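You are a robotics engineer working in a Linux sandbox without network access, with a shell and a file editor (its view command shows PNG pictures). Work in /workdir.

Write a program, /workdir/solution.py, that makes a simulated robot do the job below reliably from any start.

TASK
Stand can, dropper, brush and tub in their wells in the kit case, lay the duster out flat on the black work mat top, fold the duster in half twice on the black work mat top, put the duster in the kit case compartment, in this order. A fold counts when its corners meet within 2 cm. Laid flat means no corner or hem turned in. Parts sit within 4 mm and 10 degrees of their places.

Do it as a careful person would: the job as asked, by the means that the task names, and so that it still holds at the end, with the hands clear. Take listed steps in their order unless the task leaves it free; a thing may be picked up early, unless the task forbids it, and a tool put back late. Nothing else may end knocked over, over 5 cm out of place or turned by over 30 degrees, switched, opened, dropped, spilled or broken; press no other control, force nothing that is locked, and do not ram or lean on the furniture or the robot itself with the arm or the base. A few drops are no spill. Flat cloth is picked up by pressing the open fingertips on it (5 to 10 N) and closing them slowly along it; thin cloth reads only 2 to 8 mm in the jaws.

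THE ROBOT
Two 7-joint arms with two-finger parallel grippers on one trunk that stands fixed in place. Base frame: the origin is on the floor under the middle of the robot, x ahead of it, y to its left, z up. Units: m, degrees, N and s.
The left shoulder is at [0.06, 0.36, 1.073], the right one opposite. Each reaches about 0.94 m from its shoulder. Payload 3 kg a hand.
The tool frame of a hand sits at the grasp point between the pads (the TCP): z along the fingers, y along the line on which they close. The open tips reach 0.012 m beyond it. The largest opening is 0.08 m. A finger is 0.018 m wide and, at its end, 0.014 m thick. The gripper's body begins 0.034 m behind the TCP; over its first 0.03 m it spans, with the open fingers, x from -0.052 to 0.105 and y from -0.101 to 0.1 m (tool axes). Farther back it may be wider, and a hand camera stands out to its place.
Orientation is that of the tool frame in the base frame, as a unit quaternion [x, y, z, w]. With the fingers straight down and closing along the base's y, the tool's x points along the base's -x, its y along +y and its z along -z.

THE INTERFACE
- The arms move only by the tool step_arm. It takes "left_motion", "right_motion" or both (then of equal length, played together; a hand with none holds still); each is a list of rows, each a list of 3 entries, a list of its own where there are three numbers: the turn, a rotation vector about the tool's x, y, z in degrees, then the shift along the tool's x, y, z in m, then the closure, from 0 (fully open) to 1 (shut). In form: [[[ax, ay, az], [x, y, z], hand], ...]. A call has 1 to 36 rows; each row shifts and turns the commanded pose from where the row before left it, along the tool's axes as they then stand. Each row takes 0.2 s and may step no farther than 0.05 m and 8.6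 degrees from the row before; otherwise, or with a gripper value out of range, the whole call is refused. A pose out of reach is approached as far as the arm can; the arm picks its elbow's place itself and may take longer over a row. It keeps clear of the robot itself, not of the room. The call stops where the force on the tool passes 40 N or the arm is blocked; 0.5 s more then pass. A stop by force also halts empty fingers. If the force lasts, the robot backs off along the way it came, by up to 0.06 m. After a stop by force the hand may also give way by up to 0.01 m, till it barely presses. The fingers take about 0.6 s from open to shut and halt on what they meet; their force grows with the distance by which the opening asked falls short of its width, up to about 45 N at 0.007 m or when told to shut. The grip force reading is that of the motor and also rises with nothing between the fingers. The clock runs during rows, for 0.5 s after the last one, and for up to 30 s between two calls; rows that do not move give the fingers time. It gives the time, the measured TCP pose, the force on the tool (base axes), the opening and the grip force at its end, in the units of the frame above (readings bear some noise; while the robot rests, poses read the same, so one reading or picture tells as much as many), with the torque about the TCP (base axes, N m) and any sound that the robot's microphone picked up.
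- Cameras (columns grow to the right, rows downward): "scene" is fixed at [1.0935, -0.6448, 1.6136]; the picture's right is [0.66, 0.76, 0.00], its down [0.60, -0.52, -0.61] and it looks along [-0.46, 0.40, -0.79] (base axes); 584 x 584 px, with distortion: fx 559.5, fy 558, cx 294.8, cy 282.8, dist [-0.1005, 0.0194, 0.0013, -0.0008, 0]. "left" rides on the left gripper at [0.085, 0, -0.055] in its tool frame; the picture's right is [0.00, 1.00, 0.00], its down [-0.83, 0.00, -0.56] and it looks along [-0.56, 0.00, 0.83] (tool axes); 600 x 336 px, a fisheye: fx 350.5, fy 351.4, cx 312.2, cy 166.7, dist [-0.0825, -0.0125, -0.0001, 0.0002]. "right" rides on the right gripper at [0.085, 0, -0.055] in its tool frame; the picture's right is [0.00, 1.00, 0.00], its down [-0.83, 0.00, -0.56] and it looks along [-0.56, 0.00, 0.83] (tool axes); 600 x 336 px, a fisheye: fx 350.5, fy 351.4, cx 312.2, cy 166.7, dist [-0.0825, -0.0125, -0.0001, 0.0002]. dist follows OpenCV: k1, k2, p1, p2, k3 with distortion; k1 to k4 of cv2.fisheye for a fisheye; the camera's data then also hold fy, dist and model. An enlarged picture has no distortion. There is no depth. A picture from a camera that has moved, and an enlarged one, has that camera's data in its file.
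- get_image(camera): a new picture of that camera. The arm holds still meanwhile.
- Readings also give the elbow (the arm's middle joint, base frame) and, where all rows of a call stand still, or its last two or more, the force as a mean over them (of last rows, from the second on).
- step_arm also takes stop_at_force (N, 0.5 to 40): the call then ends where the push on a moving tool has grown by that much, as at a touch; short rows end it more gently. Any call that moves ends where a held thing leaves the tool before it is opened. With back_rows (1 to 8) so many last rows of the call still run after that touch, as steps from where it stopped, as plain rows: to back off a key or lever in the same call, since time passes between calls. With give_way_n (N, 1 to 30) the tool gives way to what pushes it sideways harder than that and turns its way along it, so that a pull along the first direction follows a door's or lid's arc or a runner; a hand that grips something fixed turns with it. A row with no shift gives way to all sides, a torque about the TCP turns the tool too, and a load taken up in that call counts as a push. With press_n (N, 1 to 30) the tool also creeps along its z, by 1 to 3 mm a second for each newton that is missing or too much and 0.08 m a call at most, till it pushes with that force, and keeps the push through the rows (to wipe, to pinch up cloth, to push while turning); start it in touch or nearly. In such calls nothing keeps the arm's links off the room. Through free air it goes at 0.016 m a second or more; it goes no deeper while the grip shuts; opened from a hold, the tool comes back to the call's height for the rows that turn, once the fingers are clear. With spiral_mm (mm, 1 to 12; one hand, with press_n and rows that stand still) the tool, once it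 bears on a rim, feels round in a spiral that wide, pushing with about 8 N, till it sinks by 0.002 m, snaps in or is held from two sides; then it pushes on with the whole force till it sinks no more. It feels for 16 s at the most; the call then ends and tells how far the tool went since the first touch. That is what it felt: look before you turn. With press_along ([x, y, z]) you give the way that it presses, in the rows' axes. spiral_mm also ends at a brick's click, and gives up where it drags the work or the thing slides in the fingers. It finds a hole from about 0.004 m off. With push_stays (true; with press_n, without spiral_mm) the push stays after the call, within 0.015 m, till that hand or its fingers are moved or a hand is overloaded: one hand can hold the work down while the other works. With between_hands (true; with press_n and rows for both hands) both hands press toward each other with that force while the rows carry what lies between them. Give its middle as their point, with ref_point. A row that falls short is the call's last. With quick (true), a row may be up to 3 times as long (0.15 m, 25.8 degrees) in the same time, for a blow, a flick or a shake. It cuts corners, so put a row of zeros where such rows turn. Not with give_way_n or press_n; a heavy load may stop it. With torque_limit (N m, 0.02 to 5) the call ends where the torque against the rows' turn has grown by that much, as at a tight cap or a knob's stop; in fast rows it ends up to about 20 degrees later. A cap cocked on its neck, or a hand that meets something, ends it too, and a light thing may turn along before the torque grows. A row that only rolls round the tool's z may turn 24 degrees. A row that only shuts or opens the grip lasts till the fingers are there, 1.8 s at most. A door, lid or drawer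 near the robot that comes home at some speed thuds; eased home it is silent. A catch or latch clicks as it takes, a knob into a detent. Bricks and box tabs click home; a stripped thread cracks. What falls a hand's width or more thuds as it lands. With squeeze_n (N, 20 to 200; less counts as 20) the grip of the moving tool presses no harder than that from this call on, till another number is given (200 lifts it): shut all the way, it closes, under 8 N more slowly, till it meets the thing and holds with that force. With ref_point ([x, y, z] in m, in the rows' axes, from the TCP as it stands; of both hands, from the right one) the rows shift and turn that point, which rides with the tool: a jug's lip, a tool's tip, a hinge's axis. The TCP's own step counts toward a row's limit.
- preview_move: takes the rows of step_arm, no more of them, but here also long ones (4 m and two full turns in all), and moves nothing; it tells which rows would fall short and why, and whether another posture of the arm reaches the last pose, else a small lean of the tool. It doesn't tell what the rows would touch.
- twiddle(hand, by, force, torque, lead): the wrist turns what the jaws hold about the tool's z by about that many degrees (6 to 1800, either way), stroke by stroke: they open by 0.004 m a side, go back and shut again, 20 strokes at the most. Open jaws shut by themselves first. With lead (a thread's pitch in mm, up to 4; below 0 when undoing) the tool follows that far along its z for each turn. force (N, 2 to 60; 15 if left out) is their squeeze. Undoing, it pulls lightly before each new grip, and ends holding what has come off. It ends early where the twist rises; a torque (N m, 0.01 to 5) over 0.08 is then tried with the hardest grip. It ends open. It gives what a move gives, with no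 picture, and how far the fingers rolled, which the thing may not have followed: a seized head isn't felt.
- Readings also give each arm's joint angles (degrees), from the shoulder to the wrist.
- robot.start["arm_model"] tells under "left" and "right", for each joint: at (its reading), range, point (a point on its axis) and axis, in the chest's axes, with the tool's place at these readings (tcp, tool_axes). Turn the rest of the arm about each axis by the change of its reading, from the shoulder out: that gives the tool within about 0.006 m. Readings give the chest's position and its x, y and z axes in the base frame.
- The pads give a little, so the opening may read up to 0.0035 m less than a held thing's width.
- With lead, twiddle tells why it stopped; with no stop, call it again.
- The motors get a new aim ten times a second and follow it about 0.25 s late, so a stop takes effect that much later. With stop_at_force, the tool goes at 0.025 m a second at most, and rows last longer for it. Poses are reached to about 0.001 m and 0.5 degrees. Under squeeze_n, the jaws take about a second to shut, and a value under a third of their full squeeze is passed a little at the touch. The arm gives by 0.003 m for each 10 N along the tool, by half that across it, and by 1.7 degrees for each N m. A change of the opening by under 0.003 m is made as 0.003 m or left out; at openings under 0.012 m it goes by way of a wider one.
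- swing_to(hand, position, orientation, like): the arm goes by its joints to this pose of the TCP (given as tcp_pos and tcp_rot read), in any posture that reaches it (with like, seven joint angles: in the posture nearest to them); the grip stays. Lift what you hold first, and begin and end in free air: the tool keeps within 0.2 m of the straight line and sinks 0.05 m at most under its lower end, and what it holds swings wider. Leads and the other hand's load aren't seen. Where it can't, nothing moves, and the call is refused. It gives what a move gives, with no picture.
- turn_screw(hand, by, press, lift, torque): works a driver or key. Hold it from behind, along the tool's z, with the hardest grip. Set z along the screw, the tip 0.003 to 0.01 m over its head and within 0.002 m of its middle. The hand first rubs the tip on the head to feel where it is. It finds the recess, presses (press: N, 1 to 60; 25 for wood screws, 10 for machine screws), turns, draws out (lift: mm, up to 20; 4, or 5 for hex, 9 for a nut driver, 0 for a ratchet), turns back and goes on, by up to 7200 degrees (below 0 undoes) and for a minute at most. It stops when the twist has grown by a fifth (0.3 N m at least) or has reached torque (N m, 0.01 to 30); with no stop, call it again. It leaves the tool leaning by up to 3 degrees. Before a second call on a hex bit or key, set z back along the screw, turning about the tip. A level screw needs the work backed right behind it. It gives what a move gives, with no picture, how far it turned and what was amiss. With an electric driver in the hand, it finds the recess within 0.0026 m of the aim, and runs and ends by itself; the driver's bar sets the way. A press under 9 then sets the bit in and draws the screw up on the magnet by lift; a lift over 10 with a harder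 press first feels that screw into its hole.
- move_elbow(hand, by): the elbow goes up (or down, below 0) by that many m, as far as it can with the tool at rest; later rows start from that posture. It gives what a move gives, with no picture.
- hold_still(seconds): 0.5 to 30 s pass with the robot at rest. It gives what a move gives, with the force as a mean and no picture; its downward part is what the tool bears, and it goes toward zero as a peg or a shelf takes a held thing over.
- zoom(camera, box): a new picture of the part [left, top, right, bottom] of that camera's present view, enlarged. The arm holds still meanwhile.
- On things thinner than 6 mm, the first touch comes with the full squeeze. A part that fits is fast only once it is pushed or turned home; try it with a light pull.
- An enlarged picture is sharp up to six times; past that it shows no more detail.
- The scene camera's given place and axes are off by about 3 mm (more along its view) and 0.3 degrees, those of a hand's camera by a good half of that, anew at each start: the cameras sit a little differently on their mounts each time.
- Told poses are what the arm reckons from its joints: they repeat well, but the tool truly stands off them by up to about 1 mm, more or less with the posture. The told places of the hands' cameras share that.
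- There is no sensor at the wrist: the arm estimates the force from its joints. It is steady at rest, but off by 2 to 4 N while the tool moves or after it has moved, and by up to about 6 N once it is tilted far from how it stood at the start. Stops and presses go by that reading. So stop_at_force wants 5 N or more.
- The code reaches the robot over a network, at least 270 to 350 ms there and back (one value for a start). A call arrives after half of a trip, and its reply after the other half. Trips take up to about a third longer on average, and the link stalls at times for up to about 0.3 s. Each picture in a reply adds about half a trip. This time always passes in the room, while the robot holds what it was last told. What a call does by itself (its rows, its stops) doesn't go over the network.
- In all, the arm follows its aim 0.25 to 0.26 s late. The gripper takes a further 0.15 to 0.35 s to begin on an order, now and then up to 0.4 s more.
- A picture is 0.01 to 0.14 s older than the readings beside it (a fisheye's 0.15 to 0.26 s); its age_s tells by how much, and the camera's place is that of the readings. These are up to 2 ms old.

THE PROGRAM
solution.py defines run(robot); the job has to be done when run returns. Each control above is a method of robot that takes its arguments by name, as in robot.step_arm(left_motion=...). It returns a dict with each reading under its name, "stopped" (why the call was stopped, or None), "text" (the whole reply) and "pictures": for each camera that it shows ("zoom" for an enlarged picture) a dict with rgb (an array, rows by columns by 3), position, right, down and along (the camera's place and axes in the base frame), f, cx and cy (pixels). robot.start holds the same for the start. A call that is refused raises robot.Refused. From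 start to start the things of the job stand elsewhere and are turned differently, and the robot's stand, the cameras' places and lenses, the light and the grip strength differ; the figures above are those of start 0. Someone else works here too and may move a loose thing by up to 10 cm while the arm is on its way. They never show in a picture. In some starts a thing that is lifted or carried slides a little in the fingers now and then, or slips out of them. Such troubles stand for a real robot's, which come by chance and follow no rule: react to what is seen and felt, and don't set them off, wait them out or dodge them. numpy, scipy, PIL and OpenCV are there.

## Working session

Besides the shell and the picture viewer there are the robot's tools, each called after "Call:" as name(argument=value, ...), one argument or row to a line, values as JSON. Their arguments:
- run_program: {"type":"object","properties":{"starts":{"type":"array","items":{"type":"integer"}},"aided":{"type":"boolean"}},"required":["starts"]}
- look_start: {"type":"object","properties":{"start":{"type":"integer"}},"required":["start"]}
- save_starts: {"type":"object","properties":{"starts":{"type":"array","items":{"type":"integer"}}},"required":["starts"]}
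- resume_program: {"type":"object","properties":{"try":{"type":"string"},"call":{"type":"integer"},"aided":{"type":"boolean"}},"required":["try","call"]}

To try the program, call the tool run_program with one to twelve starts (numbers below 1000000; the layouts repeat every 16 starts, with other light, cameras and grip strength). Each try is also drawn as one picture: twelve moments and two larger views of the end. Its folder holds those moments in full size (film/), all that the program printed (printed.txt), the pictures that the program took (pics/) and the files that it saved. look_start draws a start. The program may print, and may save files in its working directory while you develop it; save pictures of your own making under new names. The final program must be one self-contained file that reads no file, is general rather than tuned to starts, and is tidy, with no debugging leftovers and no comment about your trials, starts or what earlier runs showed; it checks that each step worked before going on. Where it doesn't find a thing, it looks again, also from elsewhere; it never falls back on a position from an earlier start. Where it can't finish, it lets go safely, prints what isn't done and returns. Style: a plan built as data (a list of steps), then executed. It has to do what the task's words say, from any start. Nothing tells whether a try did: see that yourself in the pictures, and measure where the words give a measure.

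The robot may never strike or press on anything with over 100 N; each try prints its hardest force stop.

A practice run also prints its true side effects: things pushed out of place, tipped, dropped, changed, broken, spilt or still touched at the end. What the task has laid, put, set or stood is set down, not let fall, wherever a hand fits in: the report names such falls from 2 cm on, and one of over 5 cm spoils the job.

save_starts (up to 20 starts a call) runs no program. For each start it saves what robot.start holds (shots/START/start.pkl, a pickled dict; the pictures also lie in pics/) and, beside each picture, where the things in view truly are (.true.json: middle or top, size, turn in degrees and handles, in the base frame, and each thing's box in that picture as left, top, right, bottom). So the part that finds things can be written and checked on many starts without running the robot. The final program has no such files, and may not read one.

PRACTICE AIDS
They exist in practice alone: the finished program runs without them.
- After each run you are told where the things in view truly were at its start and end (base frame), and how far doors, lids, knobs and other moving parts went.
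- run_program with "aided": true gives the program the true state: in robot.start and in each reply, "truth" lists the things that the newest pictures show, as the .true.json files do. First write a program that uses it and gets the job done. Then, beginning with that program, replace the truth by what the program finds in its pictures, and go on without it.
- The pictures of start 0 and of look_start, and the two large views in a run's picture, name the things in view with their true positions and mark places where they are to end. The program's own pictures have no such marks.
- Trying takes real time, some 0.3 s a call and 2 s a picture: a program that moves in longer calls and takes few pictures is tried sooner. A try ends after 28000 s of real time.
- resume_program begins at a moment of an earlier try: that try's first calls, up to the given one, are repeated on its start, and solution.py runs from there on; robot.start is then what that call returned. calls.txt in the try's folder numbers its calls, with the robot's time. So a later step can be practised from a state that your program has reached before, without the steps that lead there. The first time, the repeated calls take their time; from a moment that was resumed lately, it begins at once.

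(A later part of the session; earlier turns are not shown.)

View /tmp/m.png

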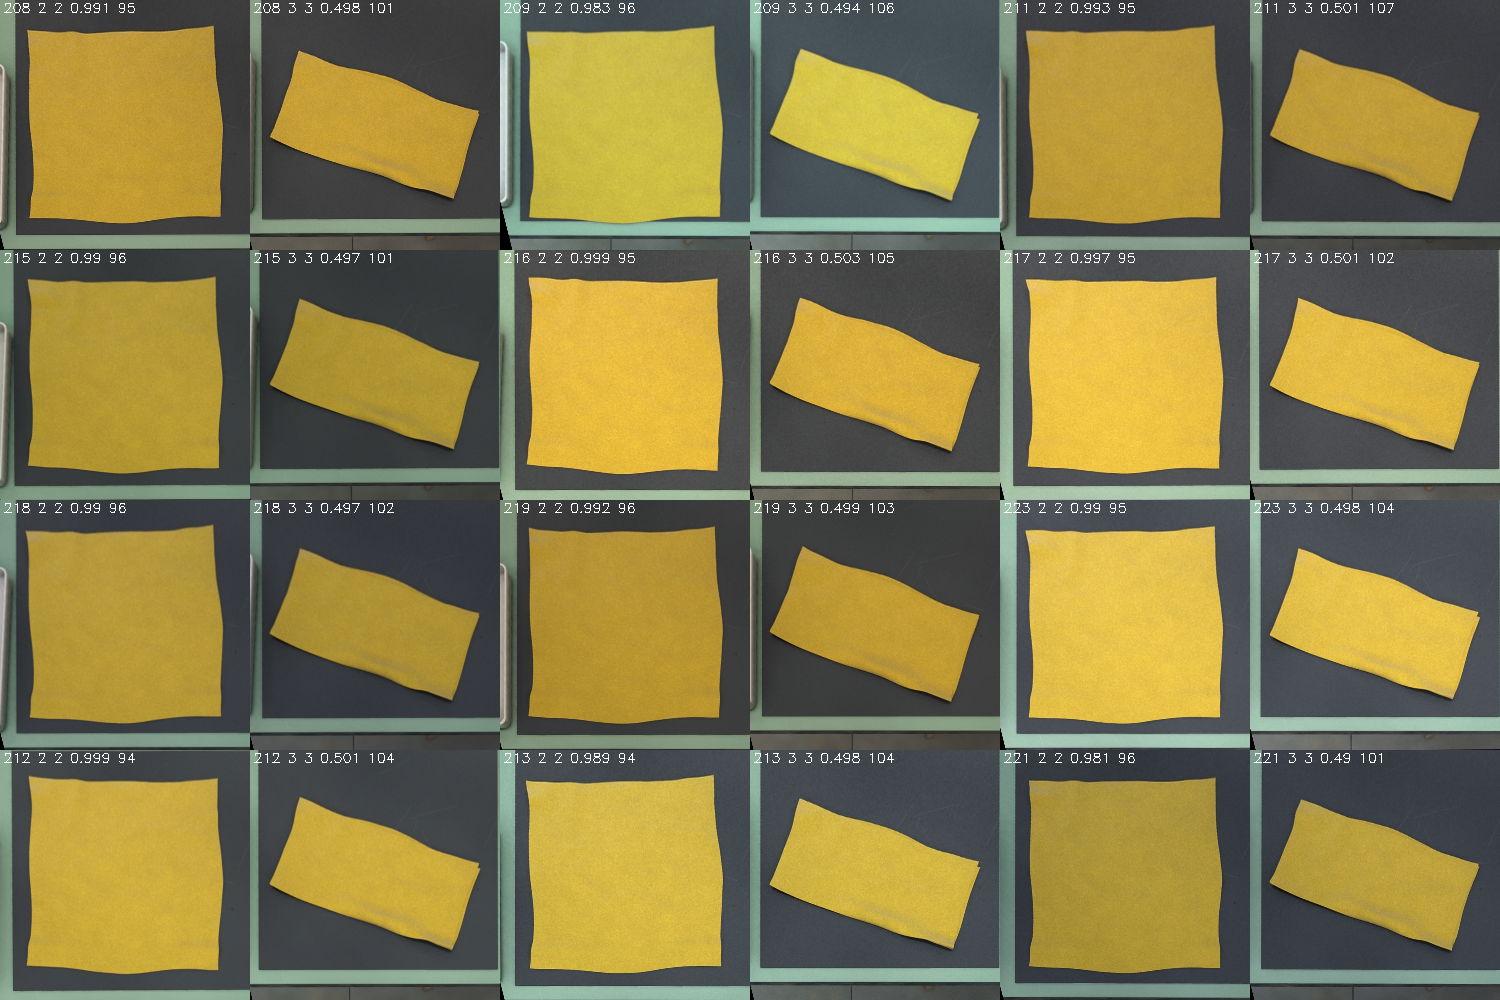

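```bash
cd /workdir; wc -l src/*.py; cat src/00_head.py src/30_arms.py
```

```text
   76 src/00_head.py
   70 src/10_view.py
  289 src/20_find.py
   60 src/25_outline.py
  214 src/30_arms.py
  453 src/40_parts.py
  196 src/50_cloth.py
  238 src/60_duster.py
   60 src/80_plan.py
 1656 total
"""Pack the cleaning kit: stand four parts in their wells, spread the duster, fold it twice and stow it."""
from collections import Counter
from collections.abc import Callable
from contextlib import suppress
from dataclasses import dataclass, replace
from functools import partial
from itertools import product

import cv2
import numpy as np
from scipy import ndimage
from scipy.optimize import least_squares
from scipy.spatial import cKDTree
from scipy.spatial.transform import Rotation

UP = np.array([0.0, 0.0, 1.0])

# ---------------------------------------------------------------- what the things are like (m)

TABLE_Z = 0.740
MAT_Z = 0.742
MAT_SIDE = 0.34
BENCH_MIDDLE = (0.8, -0.2)
RIGHT_RANGE = ((0.5, -0.8), (1.0, 0.0))     # the stretch of table where the right hand can work

# The case's frame: origin in the middle of the row of wells, x away from the compartment.
CASE_FLOOR_Z, CASE_BLOCK_Z, CASE_RIM_Z = 0.744, 0.7695, 0.774
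CASE_OUTLINE = ((-0.217, -0.103), (0.039, 0.103))
CASE_BLOCK = ((-0.035, -0.099), (0.035, 0.099))
CASE_COMPARTMENT = ((-0.212, -0.099), (-0.036, 0.099))


@dataclass(frozen=True)
class Part:
    """A round part. Heights count from its foot."""
    name: str
    rings: tuple        # (height, radius) at each corner of its outline and each change of colour
    bands: tuple        # (from, to, colour)
    grip_height: float
    grip_width: float
    well_y: float
    well_radius: float

    @property
    def height(self):
        return self.rings[-1][0]

    @property
    def radius(self):
        return max(r for _, r in self.rings)

    def radius_at(self, height):
        return np.interp(height, *zip(*self.rings))


CAN = Part(
    "can", rings=((.002, .0179), (.0243, .0178), (.0588, .0178), (.0833, .0182), (.106, .0183), (.108, .0171)),
    bands=((.005, .021, "red"), (.027, .056, "label"), (.062, .104, "red")),
    grip_height=0.094, grip_width=0.037, well_y=0.0715, well_radius=0.0194)
DROPPER = Part(
    "dropper", rings=((.002, .0101), (.0129, .0100), (.031, .0101), (.043, .0102), (.046, .0102), (.0505, .0069),
                      (.0593, .007), (.0626, .0029), (.074, .0015)),
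    bands=((.004, .011, "leaf"), (.015, .029, "label"), (.033, .041, "leaf"), (.045, .048, "label"),
           (.053, .061, "leaf")),
    grip_height=0.050, grip_width=0.020, well_y=0.0265, well_radius=0.0114)
BRUSH = Part(
    "brush", rings=((0, .014), (.031, .0139), (.048, .0116), (.057, .0118), (.083, .0145), (.090, .010)),
    bands=((.004, .044, "wood"), (.061, .088, "black")),
    grip_height=0.079, grip_width=0.028, well_y=-0.0145, well_radius=0.0149)
TUB = Part(
    "tub", rings=((0, .0227), (.018, .0226), (.0458, .0227), (.065, .0235), (.0766, .0236)),
    bands=((.003, .015, "blue"), (.021, .043, "label"), (.049, .062, "blue"), (.067, .075, "label")),
    grip_height=0.066, grip_width=0.047, well_y=-0.0685, well_radius=0.0244)
PARTS = (CAN, DROPPER, BRUSH, TUB)




# ---------------------------------------------------------------- the arms

class Trouble(Exception):
    """A step did not go as planned."""


DOWN = Rotation.from_quat([0, 1, 0, 0])
FULL_OPENING = 0.08
SHOULDERS = {"left": np.array([0.06, 0.36, 1.073]), "right": np.array([0.06, -0.36, 1.073])}
LENS = np.array([0.085, 0.0, -0.055])       # a hand camera's place in the tool frame


@dataclass(frozen=True, eq=False)
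class Pose:
    """A hand's pose. At yaw 0 the jaws close along y; `lean` tilts the fingers toward +x and +y (degrees)."""
    at: np.ndarray
    yaw: float
    lean: tuple = (0.0, 0.0)
    opening: float = 0.0

    @property
    def turn(self):
        tilt = Rotation.from_rotvec(np.cross([*self.lean[:2], 0.0], UP), degrees=True)
        return tilt * Rotation.from_euler("z", self.yaw, degrees=True) * DOWN

    @property
    def pointing(self):
        return self.turn.apply(UP)

    def turned_to(self, turn):
        """This pose with another orientation, its yaw counted on from the present one."""
        pointing = turn.apply(UP)
        lean = unit(pointing[:2]) * np.degrees(np.arccos(np.clip(-pointing[2], -1, 1)))
        extra = (turn.inv() * replace(self, lean=lean).turn).as_rotvec(degrees=True)[2]
        return replace(self, yaw=self.yaw + extra, lean=lean)

    def tipped(self, old, new):
        """This pose turned the shortest way that takes one direction to another."""
        return self.turned_to(Rotation.align_vectors([new], [old])[0] * self.turn)

    def shifted(self, by):
        return replace(self, at=self.at + np.asarray(by, float))

    def raised_to(self, z):
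        return replace(self, at=np.r_[self.at[:2], z])

    def opened(self, opening):
        return replace(self, opening=opening)

    def toward(self, other, share):
        def mix(a, b):
            return np.add(a, share * np.subtract(b, a))
        return Pose(mix(self.at, other.at), mix(self.yaw, other.yaw), mix(self.lean[:2], other.lean[:2]),
                    mix(self.opening, other.opening))

    def degrees_to(self, other):
        return np.linalg.norm([other.yaw - self.yaw, *np.subtract(other.lean[:2], self.lean[:2])])


def looking_at(target, distance, yaw, lean=(0.0, 0.0), opening=FULL_OPENING):
    """The pose whose camera has a target at that distance, in the part of its picture free of the fingers."""
    pose = Pose(np.asarray(target, float), yaw, lean, opening)
    sight = np.array([-np.sin(np.radians(28)), 0.0, np.cos(np.radians(28))])
    return pose.shifted(-pose.turn.apply(LENS + distance * sight))


def reach_left(hand, pose):
    """How much farther the arm could stretch at a pose."""
    pointing = pose.pointing
    to_shoulder = SHOULDERS[hand] - (pose.at - 0.207 * pointing)
    along = to_shoulder @ pointing
    return 0.708 - np.hypot(along, np.linalg.norm(to_shoulder - along * pointing) - 0.088)


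class Arms:
    """Moves the hands through poses and keeps their last readings."""

    def __init__(self, robot):
        self.robot = robot
        self.pose = {hand: Pose(np.zeros(3), 0.0, opening=robot.start[hand + "_width"]) for hand in SHOULDERS}
        self.read(robot.start)

    def read(self, reply):
        self.reply = reply
        for hand, pose in self.pose.items():
            pose = pose.turned_to(Rotation.from_quat(reply[hand + "_tcp_rot"]))
            self.pose[hand] = replace(pose, at=np.array(reply[hand + "_tcp_pos"], float))

    def width(self, hand):
        return self.reply[hand + "_width"]

    def rows(self, hand, poses):
        rows = []
        for a, b in zip([self.pose[hand], *poses], poses):
            back = a.turn.inv()
            rows.append([(back * b.turn).as_rotvec(degrees=True).tolist(), back.apply(b.at - a.at).tolist(),
                         float(np.clip(1 - b.opening / FULL_OPENING, 0, 1))])
        return rows

    def between(self, ways, step, degrees):
        """Fill in poses so that no row is longer than `step` or turns more than `degrees`."""
        filled = {hand: [self.pose[hand]] for hand in ways}
        for goals in zip(*ways.values()):
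            legs = [(poses[-1], goal) for poses, goal in zip(filled.values(), goals)]
            count = int(max(max(np.linalg.norm(b.at - a.at) / step, a.degrees_to(b) / degrees) for a, b in legs)) + 1
            for poses, (a, b) in zip(filled.values(), legs):
                poses += [a.toward(b, (k + 1) / count) for k in range(count)]
        return {hand: poses[1:] for hand, poses in filled.items()}

    def play(self, ways, step=0.04, **options):
        """Lead each hand through its list of poses; tells why the motion was stopped, if it was."""
        filled = self.between(ways, step, 7.5)
        for first in range(0, len(next(iter(filled.values()))), 36):
            batch = {hand: poses[first:first + 36] for hand, poses in filled.items()}
            reply = self.robot.step_arm(**{hand + "_motion": self.rows(hand, poses) for hand, poses in batch.items()},
                                        **options)
            self.pose.update({hand: poses[-1] for hand, poses in batch.items()})
            self.read(reply)
            if reply["stopped"]:
                return reply["stopped"]
            for hand, poses in batch.items():
                if "press_n" not in options and np.linalg.norm(self.pose[hand].at - poses[-1].at) > 0.014:
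                    return f"the {hand} arm fell short"
        return None

    def move(self, ways, step=0.04, **options):
        """As `play`, where nothing should stop the hands."""
        stopped = self.play(ways, step, **options)
        if stopped:
            raise Trouble(stopped)

    def unwind(self, hand):
        """Bring an arm whose shoulder has wound up back to a plain posture. The hand must be high, in free air."""
        joints, pose = self.reply[hand + "_joint angles"], self.pose[hand]
        if max(abs(joints[0]), abs(joints[2])) > 55:
            with suppress(self.robot.Refused):
                self.read(self.robot.swing_to(hand=hand, position=pose.at.tolist(), orientation=pose.turn.as_quat().tolist(),
                                              like=[0, 0, 0, 120, 0, 60, float(pose.yaw)]))

    def can_follow(self, hand, poses):
        rows = self.rows(hand, self.between({hand: poses}, 1.0, 45)[hand])
        return not any("fall short" in key for key in self.robot.preview_move(**{hand + "_motion": rows}))


class Eyes:
    """Takes pictures, with each camera's seat as far as it is known."""

    def __init__(self, robot, arms):
        self.robot, self.arms = robot, arms
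        self.first = robot.start["pictures"]
        self.first_pose = dict(arms.pose)
        self.mount = {camera: None for camera in self.first}

    def look(self, camera):
        return View(self.robot.get_image(camera=camera)["pictures"][camera], self.mount[camera])

    def lens(self, camera):
        """The camera as it stands now, without a new picture."""
        picture = dict(self.first[camera])
        if camera in SHOULDERS:
            then, now = self.first_pose[camera], self.arms.pose[camera]
            turn = now.turn * then.turn.inv()
            picture.update({axis: turn.apply(picture[axis]) for axis in ("right", "down", "along")},
                           position=now.at + turn.apply(picture["position"] - then.at))
        return View(picture)

    def zoom(self, camera, target, radius):
        """An enlarged picture of what lies within a radius of a target."""
        lens = self.lens(camera)
        size = np.array(lens.rgb.shape[1::-1])
        half = min(lens.focal[0] * radius / np.linalg.norm(target - lens.origin), size.min() / 2)
        middle = np.clip(lens.project(target), half, size - half)
        box = [int(v) for v in (*(middle - half), *(middle + half))]
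        return View(self.robot.zoom(camera=camera, box=box)["pictures"]["zoom"], self.mount[camera])


# ---------------------------------------------------------------- keeping clear

def hand_boxes(opening):
    """The hand, with the space between its jaws, as boxes (low corner, high corner) in the tool frame."""
    boxes = [((-.022, -.102, -.060), (.022, .102, -.034)), ((-.032, -.102, -.126), (.032, .102, -.060)),
             ((-.052, -.022, -.110), (0.0, .022, -.050)), ((.073, -.016, -.090), (.114, .016, -.046)),
             ((.030, -.012, -.110), (.090, .012, -.070)), ((-.050, -.050, -.250), (.050, .050, -.110))]
    for back, front, thickness in ((-.005, .012, .016), (-.020, -.005, .021), (-.034, -.020, .026)):
        outer = opening / 2 + thickness
        boxes.append(((-.0105, -outer, back), (.0105, outer, front)))
    return np.array(boxes)


def clearance(pose, points):
    """The gap between the hand and the nearest of the points, or the table."""
    boxes, turn = hand_boxes(pose.opening), pose.turn.as_matrix()
    middles, halves = boxes.mean(1), (boxes[:, 1] - boxes[:, 0]) / 2
    gap = pose.at[2] + (middles @ turn[2] - halves @ np.abs(turn[2])).min() - MAT_Z
    local = (points[np.linalg.norm(points - pose.at, axis=1) < 0.2] - pose.at) @ turn
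    outside = np.abs(local[:, None] - middles) - halves
    return (np.linalg.norm(np.maximum(outside, 0), axis=-1) + np.minimum(outside.max(-1), 0)).min(initial=gap)


def part_skin(part, foot, axis=UP):
    """Points all over a part."""
    across = unit(np.cross(axis, [0.3, 0.5, 0.8]))
    spokes = Rotation.from_rotvec(np.outer(np.arange(0, 360, 30), axis), degrees=True).apply(across)
    heights = np.linspace(0, part.height, 11)[:, None, None]
    return np.r_[(foot + heights * axis + part.radius_at(heights) * spokes).reshape(-1, 3), [foot + part.height * axis]]


def case_skin(case):
    """Points all over the rim of the case and its block of wells."""
    cells = grid(CASE_OUTLINE[0], np.add(CASE_OUTLINE[1], 0.003), 0.00645, 0).reshape(-1, 3)[:, :2]
    rim, block = cells[~within(cells, CASE_OUTLINE, 0.005)], cells[within(cells, CASE_BLOCK)][::2]
    return np.r_[case.to_base(*rim.T, CASE_RIM_Z), case.to_base(*block.T, CASE_BLOCK_Z)]
```

```bash
cd /workdir; cat src/50_cloth.py
```

```text
# ---------------------------------------------------------------- handling cloth

GAP = 0.04              # the width of cloth that a pinch gathers
TOUCH_Z = 0.7575        # the TCP's height with the fingertips on cloth that lies on the mat
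YAWS = {"left": (-250, 90), "right": (-130, 200)}
LEEWAY = 60             # the degrees by which a hand may lean to reach farther
NOWHERE = dict.fromkeys(SHOULDERS, np.zeros(3))


def in_reach(hand, pose, leeway=LEEWAY, level=np.zeros(3)):
    """The pose leaned away from the shoulder, about its fingertips, till the arm reaches it; `level` stays level."""
    tips = pose.at + 0.012 * pose.pointing
    away = tips - SHOULDERS[hand]
    away = unit((away - away @ level * level)[:2])
    for extra in range(0, leeway + 1, 2):
        leaned = replace(pose, lean=np.add(pose.lean[:2], extra * away))
        leaned = replace(leaned, at=tips - 0.012 * leaned.pointing)
        if reach_left(hand, leaned) >= 0.012:
            break
    return leaned


def drawn_in(way, leeway=LEEWAY):
    """A list of {hand: pose}, moved toward the robot as far as the arms need."""
    for by in np.arange(0, 0.08, 0.004):
        moved = [{hand: pose.shifted(by * heading(160)) for hand, pose in poses.items()} for poses in way]
        if min(reach_left(hand, in_reach(hand, pose, leeway)) for poses in moved for hand, pose in poses.items()) >= 0.006:
            break
    return moved


def nip(hand, point, across, yaw, gap=GAP, lean=(0.0, 0.0), z=TOUCH_Z, leeway=LEEWAY):
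    """The pose with the open fingertips on the cloth round a point, closing along a heading, at about that yaw."""
    yaw = min((y for y in across + 90 + 180 * np.arange(-4, 4) if YAWS[hand][0] < y < YAWS[hand][1]),
              key=lambda y: abs(y - yaw))
    pose = Pose(np.r_[point[:2], z - 0.012], yaw, lean, gap)
    pose = in_reach(hand, pose.shifted(-0.012 * pose.pointing), leeway, heading(across) * (gap > 0))
    return pose.shifted(0.009 * abs(pose.turn.as_matrix()[2, 0]) * UP)


def steep_drape(length, drag):
    """Stations (how far before its end, how far above) of a way that sets hanging cloth down on its lower edge."""
    arc = ((length + 0.014, length + 0.022), (length + 0.012, length), (0.62 * length + 0.004, 0.7 * length),
           (0.27 * length + 0.004, 0.37 * length), (0, 0.08 * length), (-drag, 0))
    return [(back + drag, up) for back, up in arc]


def trailing_drape(length):
    """Stations of a way that first trails the lower edges over the mat, so that none of several layers tucks in."""
    return [(length + 0.075, length + 0.02), (length + 0.04, length - 0.022), (length - 0.01, length - 0.022),
            (0.52 * length, 0.5 * length), (0.012, 0.08 * length), (0, 0)]


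def parted(poses, by):
    """Poses of one hand or both, each moved that far away from the other."""
    middle = np.mean([pose.at for pose in poses.values()], 0)
    return {hand: pose.shifted(by * unit((pose.at - middle) * [1, 1, 0])) for hand, pose in poses.items()}


class Hands:
    """Pinches, drapes and lets go of cloth with one hand or both."""

    def __init__(self, arms):
        self.arms = arms
        self.nips = {}          # how each hand was to be set on the cloth
        self.outward = NOWHERE  # the side of the finger that slid, where only one did
        self.held = {}          # the pose at which each hand pinched
        self.leeway = LEEWAY
        self.misses = 0         # pinches that have failed in a row

    def go(self, poses, step=0.025):
        """Lead the hands through a list of {hand: pose}."""
        self.arms.move({hand: [in_reach(hand, at[hand], self.leeway) for at in poses] for hand in poses[0]}, step)

    def hover(self, nips):
        """Bring the open hands over their nips, each from its own side."""
        now = self.arms.pose
        self.go([{hand: now[hand].raised_to(max(now[hand].at[2], TRAVEL_Z)) for hand in nips},
                 {hand: in_reach(hand, pose.raised_to(TRAVEL_Z)) for hand, pose in parted(nips, 0.04).items()},
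                 {hand: pose.shifted(0.06 * UP) for hand, pose in parted(nips, 0.008).items()},
                 {hand: pose.shifted(0.022 * UP) for hand, pose in nips.items()}], step=0.045)

    def press(self, ways, force):
        """Follow poses with the fingertips pressed down."""
        down = unit(sum(self.arms.pose[hand].turn.inv().apply(-UP) for hand in ways))
        self.arms.play(ways, press_n=force, press_along=down.tolist())

    def touch(self, nips, leeway=LEEWAY):
        """Set the fingertips down on the cloth; returns the poses reached."""
        self.leeway = leeway
        self.hover(nips)
        self.arms.play({hand: [pose] for hand, pose in nips.items()}, step=0.006, stop_at_force=7)
        return {hand: self.arms.pose[hand].opened(pose.opening) for hand, pose in nips.items()}

    def rise(self, hands):
        now = {hand: self.arms.pose[hand] for hand in hands}
        self.arms.play({hand: [parted(now, apart)[hand].shifted(rise * UP) for rise, apart in ((0.02, 0.002), (0.1, 0.025))]
                        for hand in hands})

    def tug(self, nips, ways):
        """Draw the cloth over the mat under the shut fingertips."""
        self.press({hand: [pose.shifted(ways[hand] * share) for share in (0, 0, 0, 0, *np.linspace(0.125, 1, 8))]
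                    for hand, pose in self.touch(nips).items()}, 4)
        self.rise(nips)

    def pinch(self, nips, outward=NOWHERE, thickest=FULL_OPENING, leeway=LEEWAY):
        """Press the fingertips on the cloth and close them slowly; with `outward`, only the outer finger slides."""
        arms = self.arms
        self.held, self.nips, self.outward = self.touch(nips, leeway), nips, outward
        steps = int(max(pose.opening - 0.008 for pose in nips.values()) / 0.0045)
        self.press({hand: [pose.opened(w).shifted(outward[hand] * (w - pose.opening) / 2)
                           for w in [pose.opening] * 4 + [*np.linspace(pose.opening, 0.008, steps + 1)[1:], 0, 0, 0]]
                    for hand, pose in self.held.items()}, 7)
        for _ in range(4):
            ways = {hand: way for hand in nips if (way := self.regrip(hand, thickest))}
            if ways:
                arms.play(ways)
        self.held = {hand: arms.pose[hand].opened(0) for hand in nips}
        for hand in nips:
            if not self.holds(hand) or arms.width(hand) > thickest:
                self.misses += 1
                raise Trouble(f"the {hand} hand has pinched {1000 * arms.width(hand):.1f} mm of cloth")
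        self.misses = 0

    def regrip(self, hand, thickest):
        """The poses that grip anew where the jaws have halted on a bunch and so hold loosely; else none."""
        pose, width = self.arms.pose[hand], self.arms.width(hand)
        if width > thickest:
            eased = pose.raised_to(self.nips[hand].at[2] + 0.003)
            return [eased.opened(w) for w in (0.016, 0.016, 0.016, 0.011, 0.006, 0, 0, 0)]
        if self.arms.reply[hand + "_gripper_force"] < 11:
            return [pose.opened(w) for w in [max(width + 0.002, 0.005)] * 3 + [0] * 5]
        return []

    def grip_anew(self, hands):
        """Ease the jaws round cloth that rests on the mat, so that no layer stays caught on a fingertip."""
        self.arms.move({hand: [self.arms.pose[hand].opened(w) for w in [0.009] * 3 + [0] * 4] for hand in hands})

    def holds(self, hand):
        return self.arms.width(hand) > 0.001

    def check_hold(self):
        for hand in self.held:
            if not self.holds(hand):
                raise Trouble(f"the duster is not in the {hand} hand")

    def middle(self):
        return np.mean([pose.at for pose in self.held.values()], 0)

    def placed(self, point, z, turn=0.0, lean=np.zeros(3)):
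        """The holding hands, as far apart as they pinched, with their middle at a point and a height."""
        about = Rotation.from_euler("z", turn, degrees=True)
        return {hand: Pose(np.r_[point[:2], z] + about.apply((pose.at - self.middle()) * [1, 1, 0]), pose.yaw + turn,
                           (about.apply([*pose.lean[:2], 0]) + lean)[:2]) for hand, pose in self.held.items()}

    def carry(self, poses, step=0.025):
        self.go(poses, step)
        self.check_hold()

    def lift(self, *rises):
        start = self.middle()
        self.carry([self.placed(start, start[2] + rise) for rise in rises])

    def drape(self, stations, end, toward, turn, trail=0.0, step=0.018):
        """Lay hanging cloth down along a direction, with the fingers trailing by some degrees, up to an end point."""
        way = drawn_in([self.placed(end - toward * back, end[2] + up, turn, -trail * toward) for back, up in stations],
                       self.leeway)
        self.carry(way[:1])
        self.carry(way[1:], step)

    def release(self, outward=np.zeros(3), opening=0.03, sweep=0.0):
        """Open and rise; with `outward`, only the outer finger moves, and then the inner one sweeps the loop over."""
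        ways = {}
        for hand in self.held:
            way = [self.arms.pose[hand].opened(w).shifted(outward * w / 2)
                   for w in opening * np.array([0.25, 0.5, 0.75, 1, 1, 1])]
            ways[hand] = way + [way[-1].shifted(share * sweep * outward + rise * UP)
                                for share, rise in ((0.5, 0.006), (1, 0.012), (1, 0.03), (1, 0.1))]
        self.held = {}
        self.arms.play(ways)

    def unpinch(self, outward):
        """Let go by undoing the pinch: the fingertips stroke the gathered cloth flat."""
        arms, nips = self.arms, {hand: self.nips[hand] for hand in self.held}
        arms.play({hand: [arms.pose[hand].shifted(-0.008 * outward[hand]).raised_to(pose.at[2])]
                   for hand, pose in nips.items()}, step=0.005)
        ways = {}
        for hand, pose in nips.items():
            widest = pose.opening + (0.012 if outward[hand].any() else 0.003)
            ways[hand] = [arms.pose[hand].opened(w).shifted(outward[hand] * w / 2)
                          for w in [0, 0, 0, *np.linspace(0.008, widest, 10), widest]]
        self.press(ways, 4 if any(outward[hand].any() for hand in nips) else 6)
        self.held = {}
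        self.rise(nips)
```

```bash
cd /workdir; cat src/60_duster.py src/80_plan.py
```

```text
# ---------------------------------------------------------------- spreading, folding and stowing the duster

RUMPLED, OPEN, FLAT, STRIP, SQUARE, STOWED = range(6)               # how far the duster has got
ASIDE = Pose(np.array([0.52, 0.25, 1.04]), -90.0, opening=GAP)      # where the left hand waits
FOLD_HEADING = 160      # the first fold is laid down this way, so that both hands reach the second
STRIP_GAP = 0.06        # a pinch of two layers gathers this much
WHOLE, HALF = (0.255, 0.28), (0.108, 0.156)                         # the lengths of a spread and of a folded side


class Duster:
    """Spreads the duster on the mat, folds it and stows it."""

    def __init__(self, bench):
        self.bench, self.arms, self.eyes = bench, bench.arms, bench.eyes
        self.hands = Hands(bench.arms)
        self.outline = None
        self.stage = RUMPLED

    def has_got_to(self, stage):
        return self.stage >= stage

    def on_mat(self, x, y, z):
        """A point counted from the mat's middle, along the base's axes."""
        return np.r_[self.bench.mat.origin + [x, y], z]

    def margin(self, points):
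        """How far inside the mat's edge the outermost of the points lies."""
        return MAT_SIDE / 2 - np.abs(self.bench.mat.from_base(points)).max()

    def looks(self, stage):
        """Whether the outline last seen fits a stage."""
        outline = self.outline
        if stage == STOWED:
            return within(self.bench.case.from_base(outline.rim), CASE_COMPARTMENT, -0.004).all()
        if stage == SQUARE:
            return outline.share < 0.31
        if stage == STRIP:
            return 0.46 < outline.share < 0.56 and outline.has_sides(HALF, (0.24, 0.29))
        if stage == FLAT:
            return (outline.share > 0.97 and outline.has_sides(WHOLE, WHOLE) and outline.bluntest_corner() < 109
                    and self.margin(outline.rim) > -0.006)
        return stage == RUMPLED or outline.share > 0.66 and self.margin(outline.middle) > 0

    def look(self, around, radius=0.2):
        """Look down on a place; tells whether the duster is there, all of it in view."""
        above = {hand: in_reach(hand, pose.raised_to(max(pose.at[2], TRAVEL_Z)))
                 for hand, pose in parted(self.arms.pose, 0.025).items()}
        aside = ASIDE.shifted([0, max(around[1] + 0.1, 0), 0])
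        self.arms.move({"left": [above["left"], above["left"].toward(aside, 0.25), aside],
                        "right": [above["right"], above["right"],
                                  looking_at(around - [0.04, 0, 0], 2.5 * radius, 0, opening=GAP)]}, step=0.048)
        for hand in SHOULDERS:
            self.arms.unwind(hand)
        view = self.eyes.zoom("right", around, radius)
        self.outline = find_duster(view, around, 1.3 * radius)
        return self.outline is not None and view.shows(self.outline.rim, border=4).all()

    def find(self, around=None):
        """Get the duster's outline where it is thought to be; else wherever a view of the whole bench shows it."""
        if around is not None and self.look(around):
            return
        for view in self.bench.overviews():
            rough = self.outline or find_duster(view, np.r_[BENCH_MIDDLE, CLOTH_Z], 0.7, 0.003)
            if rough and (self.look(rough.middle) or self.outline and self.look(self.outline.middle, 0.24)):
                return
            self.outline = None
        raise Trouble("the duster is not to be seen")

    def judge(self, aim, around=None):
        """Look at the duster, on the mat unless told otherwise, and note how far it has got, up to an aim."""
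        self.find(self.on_mat(0, 0, MAT_Z) if around is None else around)
        self.stage = next(filter(self.looks, range(aim, -1, -1)))

    def lift_from_dish(self):
        """Pinch the two near corners, clear of the dish's walls, and lift them till the duster hangs spread."""
        corners = self.outline.corners()
        forward = bearing(corners[2] + corners[3] - corners[0] - corners[1])
        ahead, left = heading(forward), heading(forward + 90)
        wider = 0.008 * min(self.hands.misses, 3)
        depth = (self.outline.rim @ ahead).min() + 0.034 + wider / 2
        self.hands.pinch({hand: nip(hand, corner + ahead * (depth - corner @ ahead) + inset * left, forward, yaw,
                                    gap + wider, (0, 12), 0.762)
                          for hand, corner, inset, yaw, gap in (("left", corners[0], -0.012, -90, 0.026),
                                                                ("right", corners[1], 0.017, 90, GAP))})
        start = self.hands.middle()
        self.hands.carry([self.hands.placed(start + 0.01 * ahead, start[2] + 0.06)], step=0.02)
        self.hands.held = {hand: Pose(start + [0, side * 0.116, 0], -90 * side) for hand, side in zip(SHOULDERS, (1, -1))}
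        self.hands.carry([self.hands.placed(start - [0, 0.05, 0], 1.02)], step=0.035)

    def take_near_corners(self):
        """Pinch the near corners, close to their side edges. Returns the heading faced and how deep the pinches are."""
        corners = self.outline.corners()
        forward = bearing(corners[0] - corners[1]) - 90
        ahead, left = heading(forward), heading(forward + 90)
        nips = {}
        for hand, corner, side in zip(SHOULDERS, corners, (1, -1)):
            edge = (self.outline.beside(corner, -40 * side) - corner) @ left
            point = corner + ahead * (0.010 + 0.004 * (self.hands.misses % 3) + GAP / 2) + left * (edge - side * 0.013)
            nips[hand] = nip(hand, point, forward, -side * 110)
        self.hands.pinch(nips, dict.fromkeys(SHOULDERS, -ahead))
        return forward, (self.hands.middle() - corners[:2].mean(0)) @ ahead

    def lay_away(self, turn=0.0):
        """Drape the hanging duster away from the robot, so that its free edge lies flat on the near side."""
        stations = ((-0.16, 1.03, 0), (-0.15, 0.995, 0), (-0.06, 0.91, 10), (0.02, 0.845, 20), (0.07, 0.795, 25))
        way = drawn_in([self.hands.placed(self.on_mat(x, 0.01, 0), z, turn, lean * heading(0)) for x, z, lean in stations],
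                       leeway=10)
        self.hands.carry(way[:1], step=0.035)
        self.hands.carry(way[1:])
        self.hands.release(opening=GAP)

    def open_out(self):
        """Lift the duster by its near corners, so that the rest falls open, and lay it on the mat."""
        self.find(self.outline and self.outline.middle)
        if self.bench.mat.from_base(self.outline.middle)[1] > MAT_SIDE / 2:
            self.lift_from_dish()
            self.lay_away()
        else:
            forward, _ = self.take_near_corners()
            self.hands.lift(0.04, DUSTER_SIDE)
            self.lay_away(-forward)
        self.judge(OPEN)

    def pull_taut(self):
        """Draw the near corners back and apart, till the sides and the near edge have no slack."""
        corners = self.outline.corners()
        left = unit(corners[0] - corners[1])
        apart = np.clip(DUSTER_SIDE - np.linalg.norm(corners[0] - corners[1]), 0, 0.04) / 2 + 0.002
        back = np.cross(UP, left)
        nips, ways = {}, {}
        for hand, near, far, side in zip(SHOULDERS, corners, corners[::-1], (1, -1)):
            nips[hand] = nip(hand, near - 0.012 * back - 0.012 * side * left, bearing(back), -90 * side, 0)
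            slack = np.clip(DUSTER_SIDE - np.linalg.norm(near - far), 0, 0.04)
            ways[hand] = back * (slack + np.clip(self.margin(near + slack * back) - 0.005, 0, 0.008)) + side * apart * left
        self.hands.tug(nips, ways)

    def lay_flat(self):
        """Take the near corners, drape the duster toward the robot and pull it taut."""
        forward, inset = self.take_near_corners()
        length, toward = DUSTER_SIDE - inset, heading(180)
        self.hands.lift(0.04, length + 0.03)
        self.hands.drape(steep_drape(length, 0.008), self.on_mat(inset - 0.133, 0.012, 0.768), toward, -forward, step=0.022)
        self.hands.unpinch(dict.fromkeys(SHOULDERS, toward))
        self.judge(OPEN)
        for _ in range(2):
            if self.stage < FLAT and self.outline.share > 0.88:
                self.pull_taut()
                self.judge(FLAT)
        if self.stage < FLAT:
            self.stage = RUMPLED        # the far corners fall open when it is lifted next, the near ones the time after

    def fold_once(self):
        """Pinch both ends of the middle line, lift it till the halves hang together, and drape them."""
        corners = self.outline.corners()
        left, right = (corners[0] + corners[3]) / 2, (corners[1] + corners[2]) / 2
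        line = bearing(left - right)
        self.hands.pinch({hand: nip(hand, end + 0.001 * heading(line - 90) - side * 0.02 * heading(line), line + 90, -90 * side)
                          for hand, end, side in zip(SHOULDERS, (left, right), (1, -1))})
        length, toward = (DUSTER_SIDE - GAP) / 2, heading(FOLD_HEADING)
        self.hands.lift(0.04, length + 0.03)
        self.hands.drape(steep_drape(length, 0.012), self.on_mat(-0.045, 0.012, 0.761) + toward * (length - DUSTER_SIDE / 4),
                         toward, FOLD_HEADING - 90 - line, trail=12)
        self.hands.release(toward)
        self.judge(STRIP)

    def bulges(self, hand, toward):
        """Whether the lowest layer has caught on a hand's front finger, and so loops out ahead of it."""
        pose, view = self.arms.pose[hand], self.eyes.look(hand)
        ahead = 0.006 * np.sign(pose.turn.inv().apply(toward)[1])
        below_finger = pose.at + pose.turn.apply([(0.009, ahead, z) for z in np.arange(0.012, 0.03, 0.001)])
        return view.sample(below_finger, colour_map(view, "yellow")).mean() > 0.08

    def fold_again(self):
        """Fold the strip as the sheet was folded: the left hand at its closed edge, the right at the open one."""
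        corners = self.outline.corners(FOLD_HEADING + 180)
        toward = unit(corners[2] - corners[3])
        closed, opened = corners[:2].mean(0), corners[2:].mean(0)
        across = np.cross(toward, UP)

        # The hands lean apart to clear each other; the right one stands well in, so that it presses both layers.
        self.hands.pinch({hand: nip(hand, point, bearing(toward), bearing(across) - 90 - 90 * np.sign(lean), STRIP_GAP,
                                    -lean * across[:2], TOUCH_Z + 0.001, leeway=0)
                          for hand, point, lean in (("left", closed - 0.010 * across, 24.5), ("right", opened + 0.021 * across, -7))},
                         thickest=0.0055, leeway=0)
        self.hands.held["right"] = replace(self.hands.held["right"].shifted(-0.003 * across), lean=18 * across[:2])
        length, turn = (DUSTER_SIDE - STRIP_GAP) / 2 + 0.005, -10
        toward = heading(bearing(toward) + turn)
        drape = partial(self.hands.drape, end=self.on_mat(-0.06, -0.09, 0.765), toward=toward, turn=turn, trail=20)
        self.hands.lift(0.04, length + 0.03)
        drape(trailing_drape(length))
        for _ in range(2):
            caught = [hand for hand in SHOULDERS if self.bulges(hand, toward)]
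            if not caught:
                break
            self.hands.grip_anew(caught)
            drape([(0.04, 0.6 * length), (0.1, length + 0.03), *trailing_drape(length)])
        self.hands.release(toward, 0.04, 0.015)
        self.judge(SQUARE)

    def stow(self):
        """Take the folded duster by its last fold and draw it, its front well clear of the wall, into the compartment."""
        case, rim, middle = self.bench.case, self.outline.rim, self.outline.middle
        corners = self.outline.corners(FOLD_HEADING - 90)
        out, along = heading(bearing(corners[0] - corners[1]) + 90), heading(case.yaw - 90)
        edge = middle + out * ((rim - middle) @ out)[np.abs(np.cross(rim - middle, out)[:, 2]) < 0.012].max()
        gap = 0.036 + 0.004 * self.hands.misses

        # The hand stands almost upright, so that its inner finger pins all the layers while the outer one slides.
        self.hands.pinch({"right": nip("right", edge + (0.004 - gap / 2) * out, bearing(out), -30, gap, -3 * out[:2], TOUCH_Z + 0.002)},
                         {"right": out})
        turn = (bearing(along) - bearing(out) + 180) % 360 - 180
        x, wall = np.mean(CASE_COMPARTMENT, 0)[0] - 0.005, CASE_OUTLINE[1][1]
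        stations = ((0.11, 0.785, -5), (0.07, 0.815, -13), (0.035, 0.835, -17), (-0.02, 0.835, -17), (-0.08, 0.815, -13),
                    (-0.112, 0.785, -5), (-0.145, 0.765, 3))
        reached = case.from_base(edge)[1] - wall
        ahead = [station for station in stations if station[0] < reached] or stations[-1:]
        self.hands.carry([self.hands.placed(self.hands.middle() + 0.02 * out * (reached > 0.06), 0.775)]
                         + [self.hands.placed(case.to_base(x, wall + y, 0), z, turn, lean * along) for y, z, lean in ahead],
                         step=0.011)
        self.hands.release(along, sweep=0.008)
        self.judge(STOWED, case.to_base(x, 0, MAT_Z))

    def recover(self):
        """After a mishap: lay down what the hands still hold, and look how the duster lies."""
        arms, hands = self.arms, self.hands
        arms.read(arms.robot.hold_still(seconds=0.5))
        height = max((arms.pose[hand].at[2] for hand in hands.held), default=0)
        if height > 0.82:
            hands.held = {hand: arms.pose[hand].opened(0) for hand in hands.held if hands.holds(hand)}
            if hands.held:
                self.lay_away()
        elif height > 0.775:
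            hands.release()
        elif hands.held:
            hands.unpinch(hands.outward)
        self.judge(self.stage, self.outline and self.outline.middle)


# ---------------------------------------------------------------- the plan

@dataclass(frozen=True, eq=False)
class Step:
    name: str
    act: Callable           # does the step and looks at the outcome
    done: Callable          # tells, from what was last seen, whether the step is done
    recover: Callable       # makes things safe after the step has failed
    tries: int


def plan(bench):
    parts, duster = Parts(bench), Duster(bench)

    def stow_and_look_over():
        duster.stow()
        parts.check_wells()

    return [
        Step("find the mat and the case", bench.get_bearings, bench.has_bearings, bench.clear_hands, 3),
        *(Step(f"stand the {part.name} in its well", partial(parts.stand, part), partial(parts.is_seated, part),
               parts.recover, 16) for part in PARTS),
        *(Step(name, act, partial(duster.has_got_to, stage), duster.recover, tries) for name, act, stage, tries in (
            ("open the duster out on the mat", duster.open_out, OPEN, 8),
            ("lay the duster flat", duster.lay_flat, FLAT, 8),
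            ("fold the duster once", duster.fold_once, STRIP, 4),
            ("fold the duster again", duster.fold_again, SQUARE, 4),
            ("put the duster in the compartment", stow_and_look_over, STOWED, 4)))]


def execute(steps, mishaps):
    """Do the first step that is not done, again and again, till none is left or one has had all its tries."""
    tried, failed = Counter(), None
    while step := failed or next((step for step in steps if not step.done()), None):
        try:
            if failed:
                failed = None
                step.recover()
            elif tried[step] < step.tries:
                step.act()
                if not step.done():
                    raise Trouble("it does not look right")
                tried[step] += 1
            else:
                return
        except mishaps as mishap:
            print(f"{step.name}: {mishap}")
            tried[step] += 1
            failed = step if tried[step] <= step.tries else None


def run(robot):
    bench = Bench(robot)
    steps = plan(bench)
    execute(steps, (Trouble, robot.Refused))
    bench.clear_hands()
    undone = [step.name for step in steps if not step.done()]
    print("not done: " + "; ".join(undone) if undone else "all done")
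```

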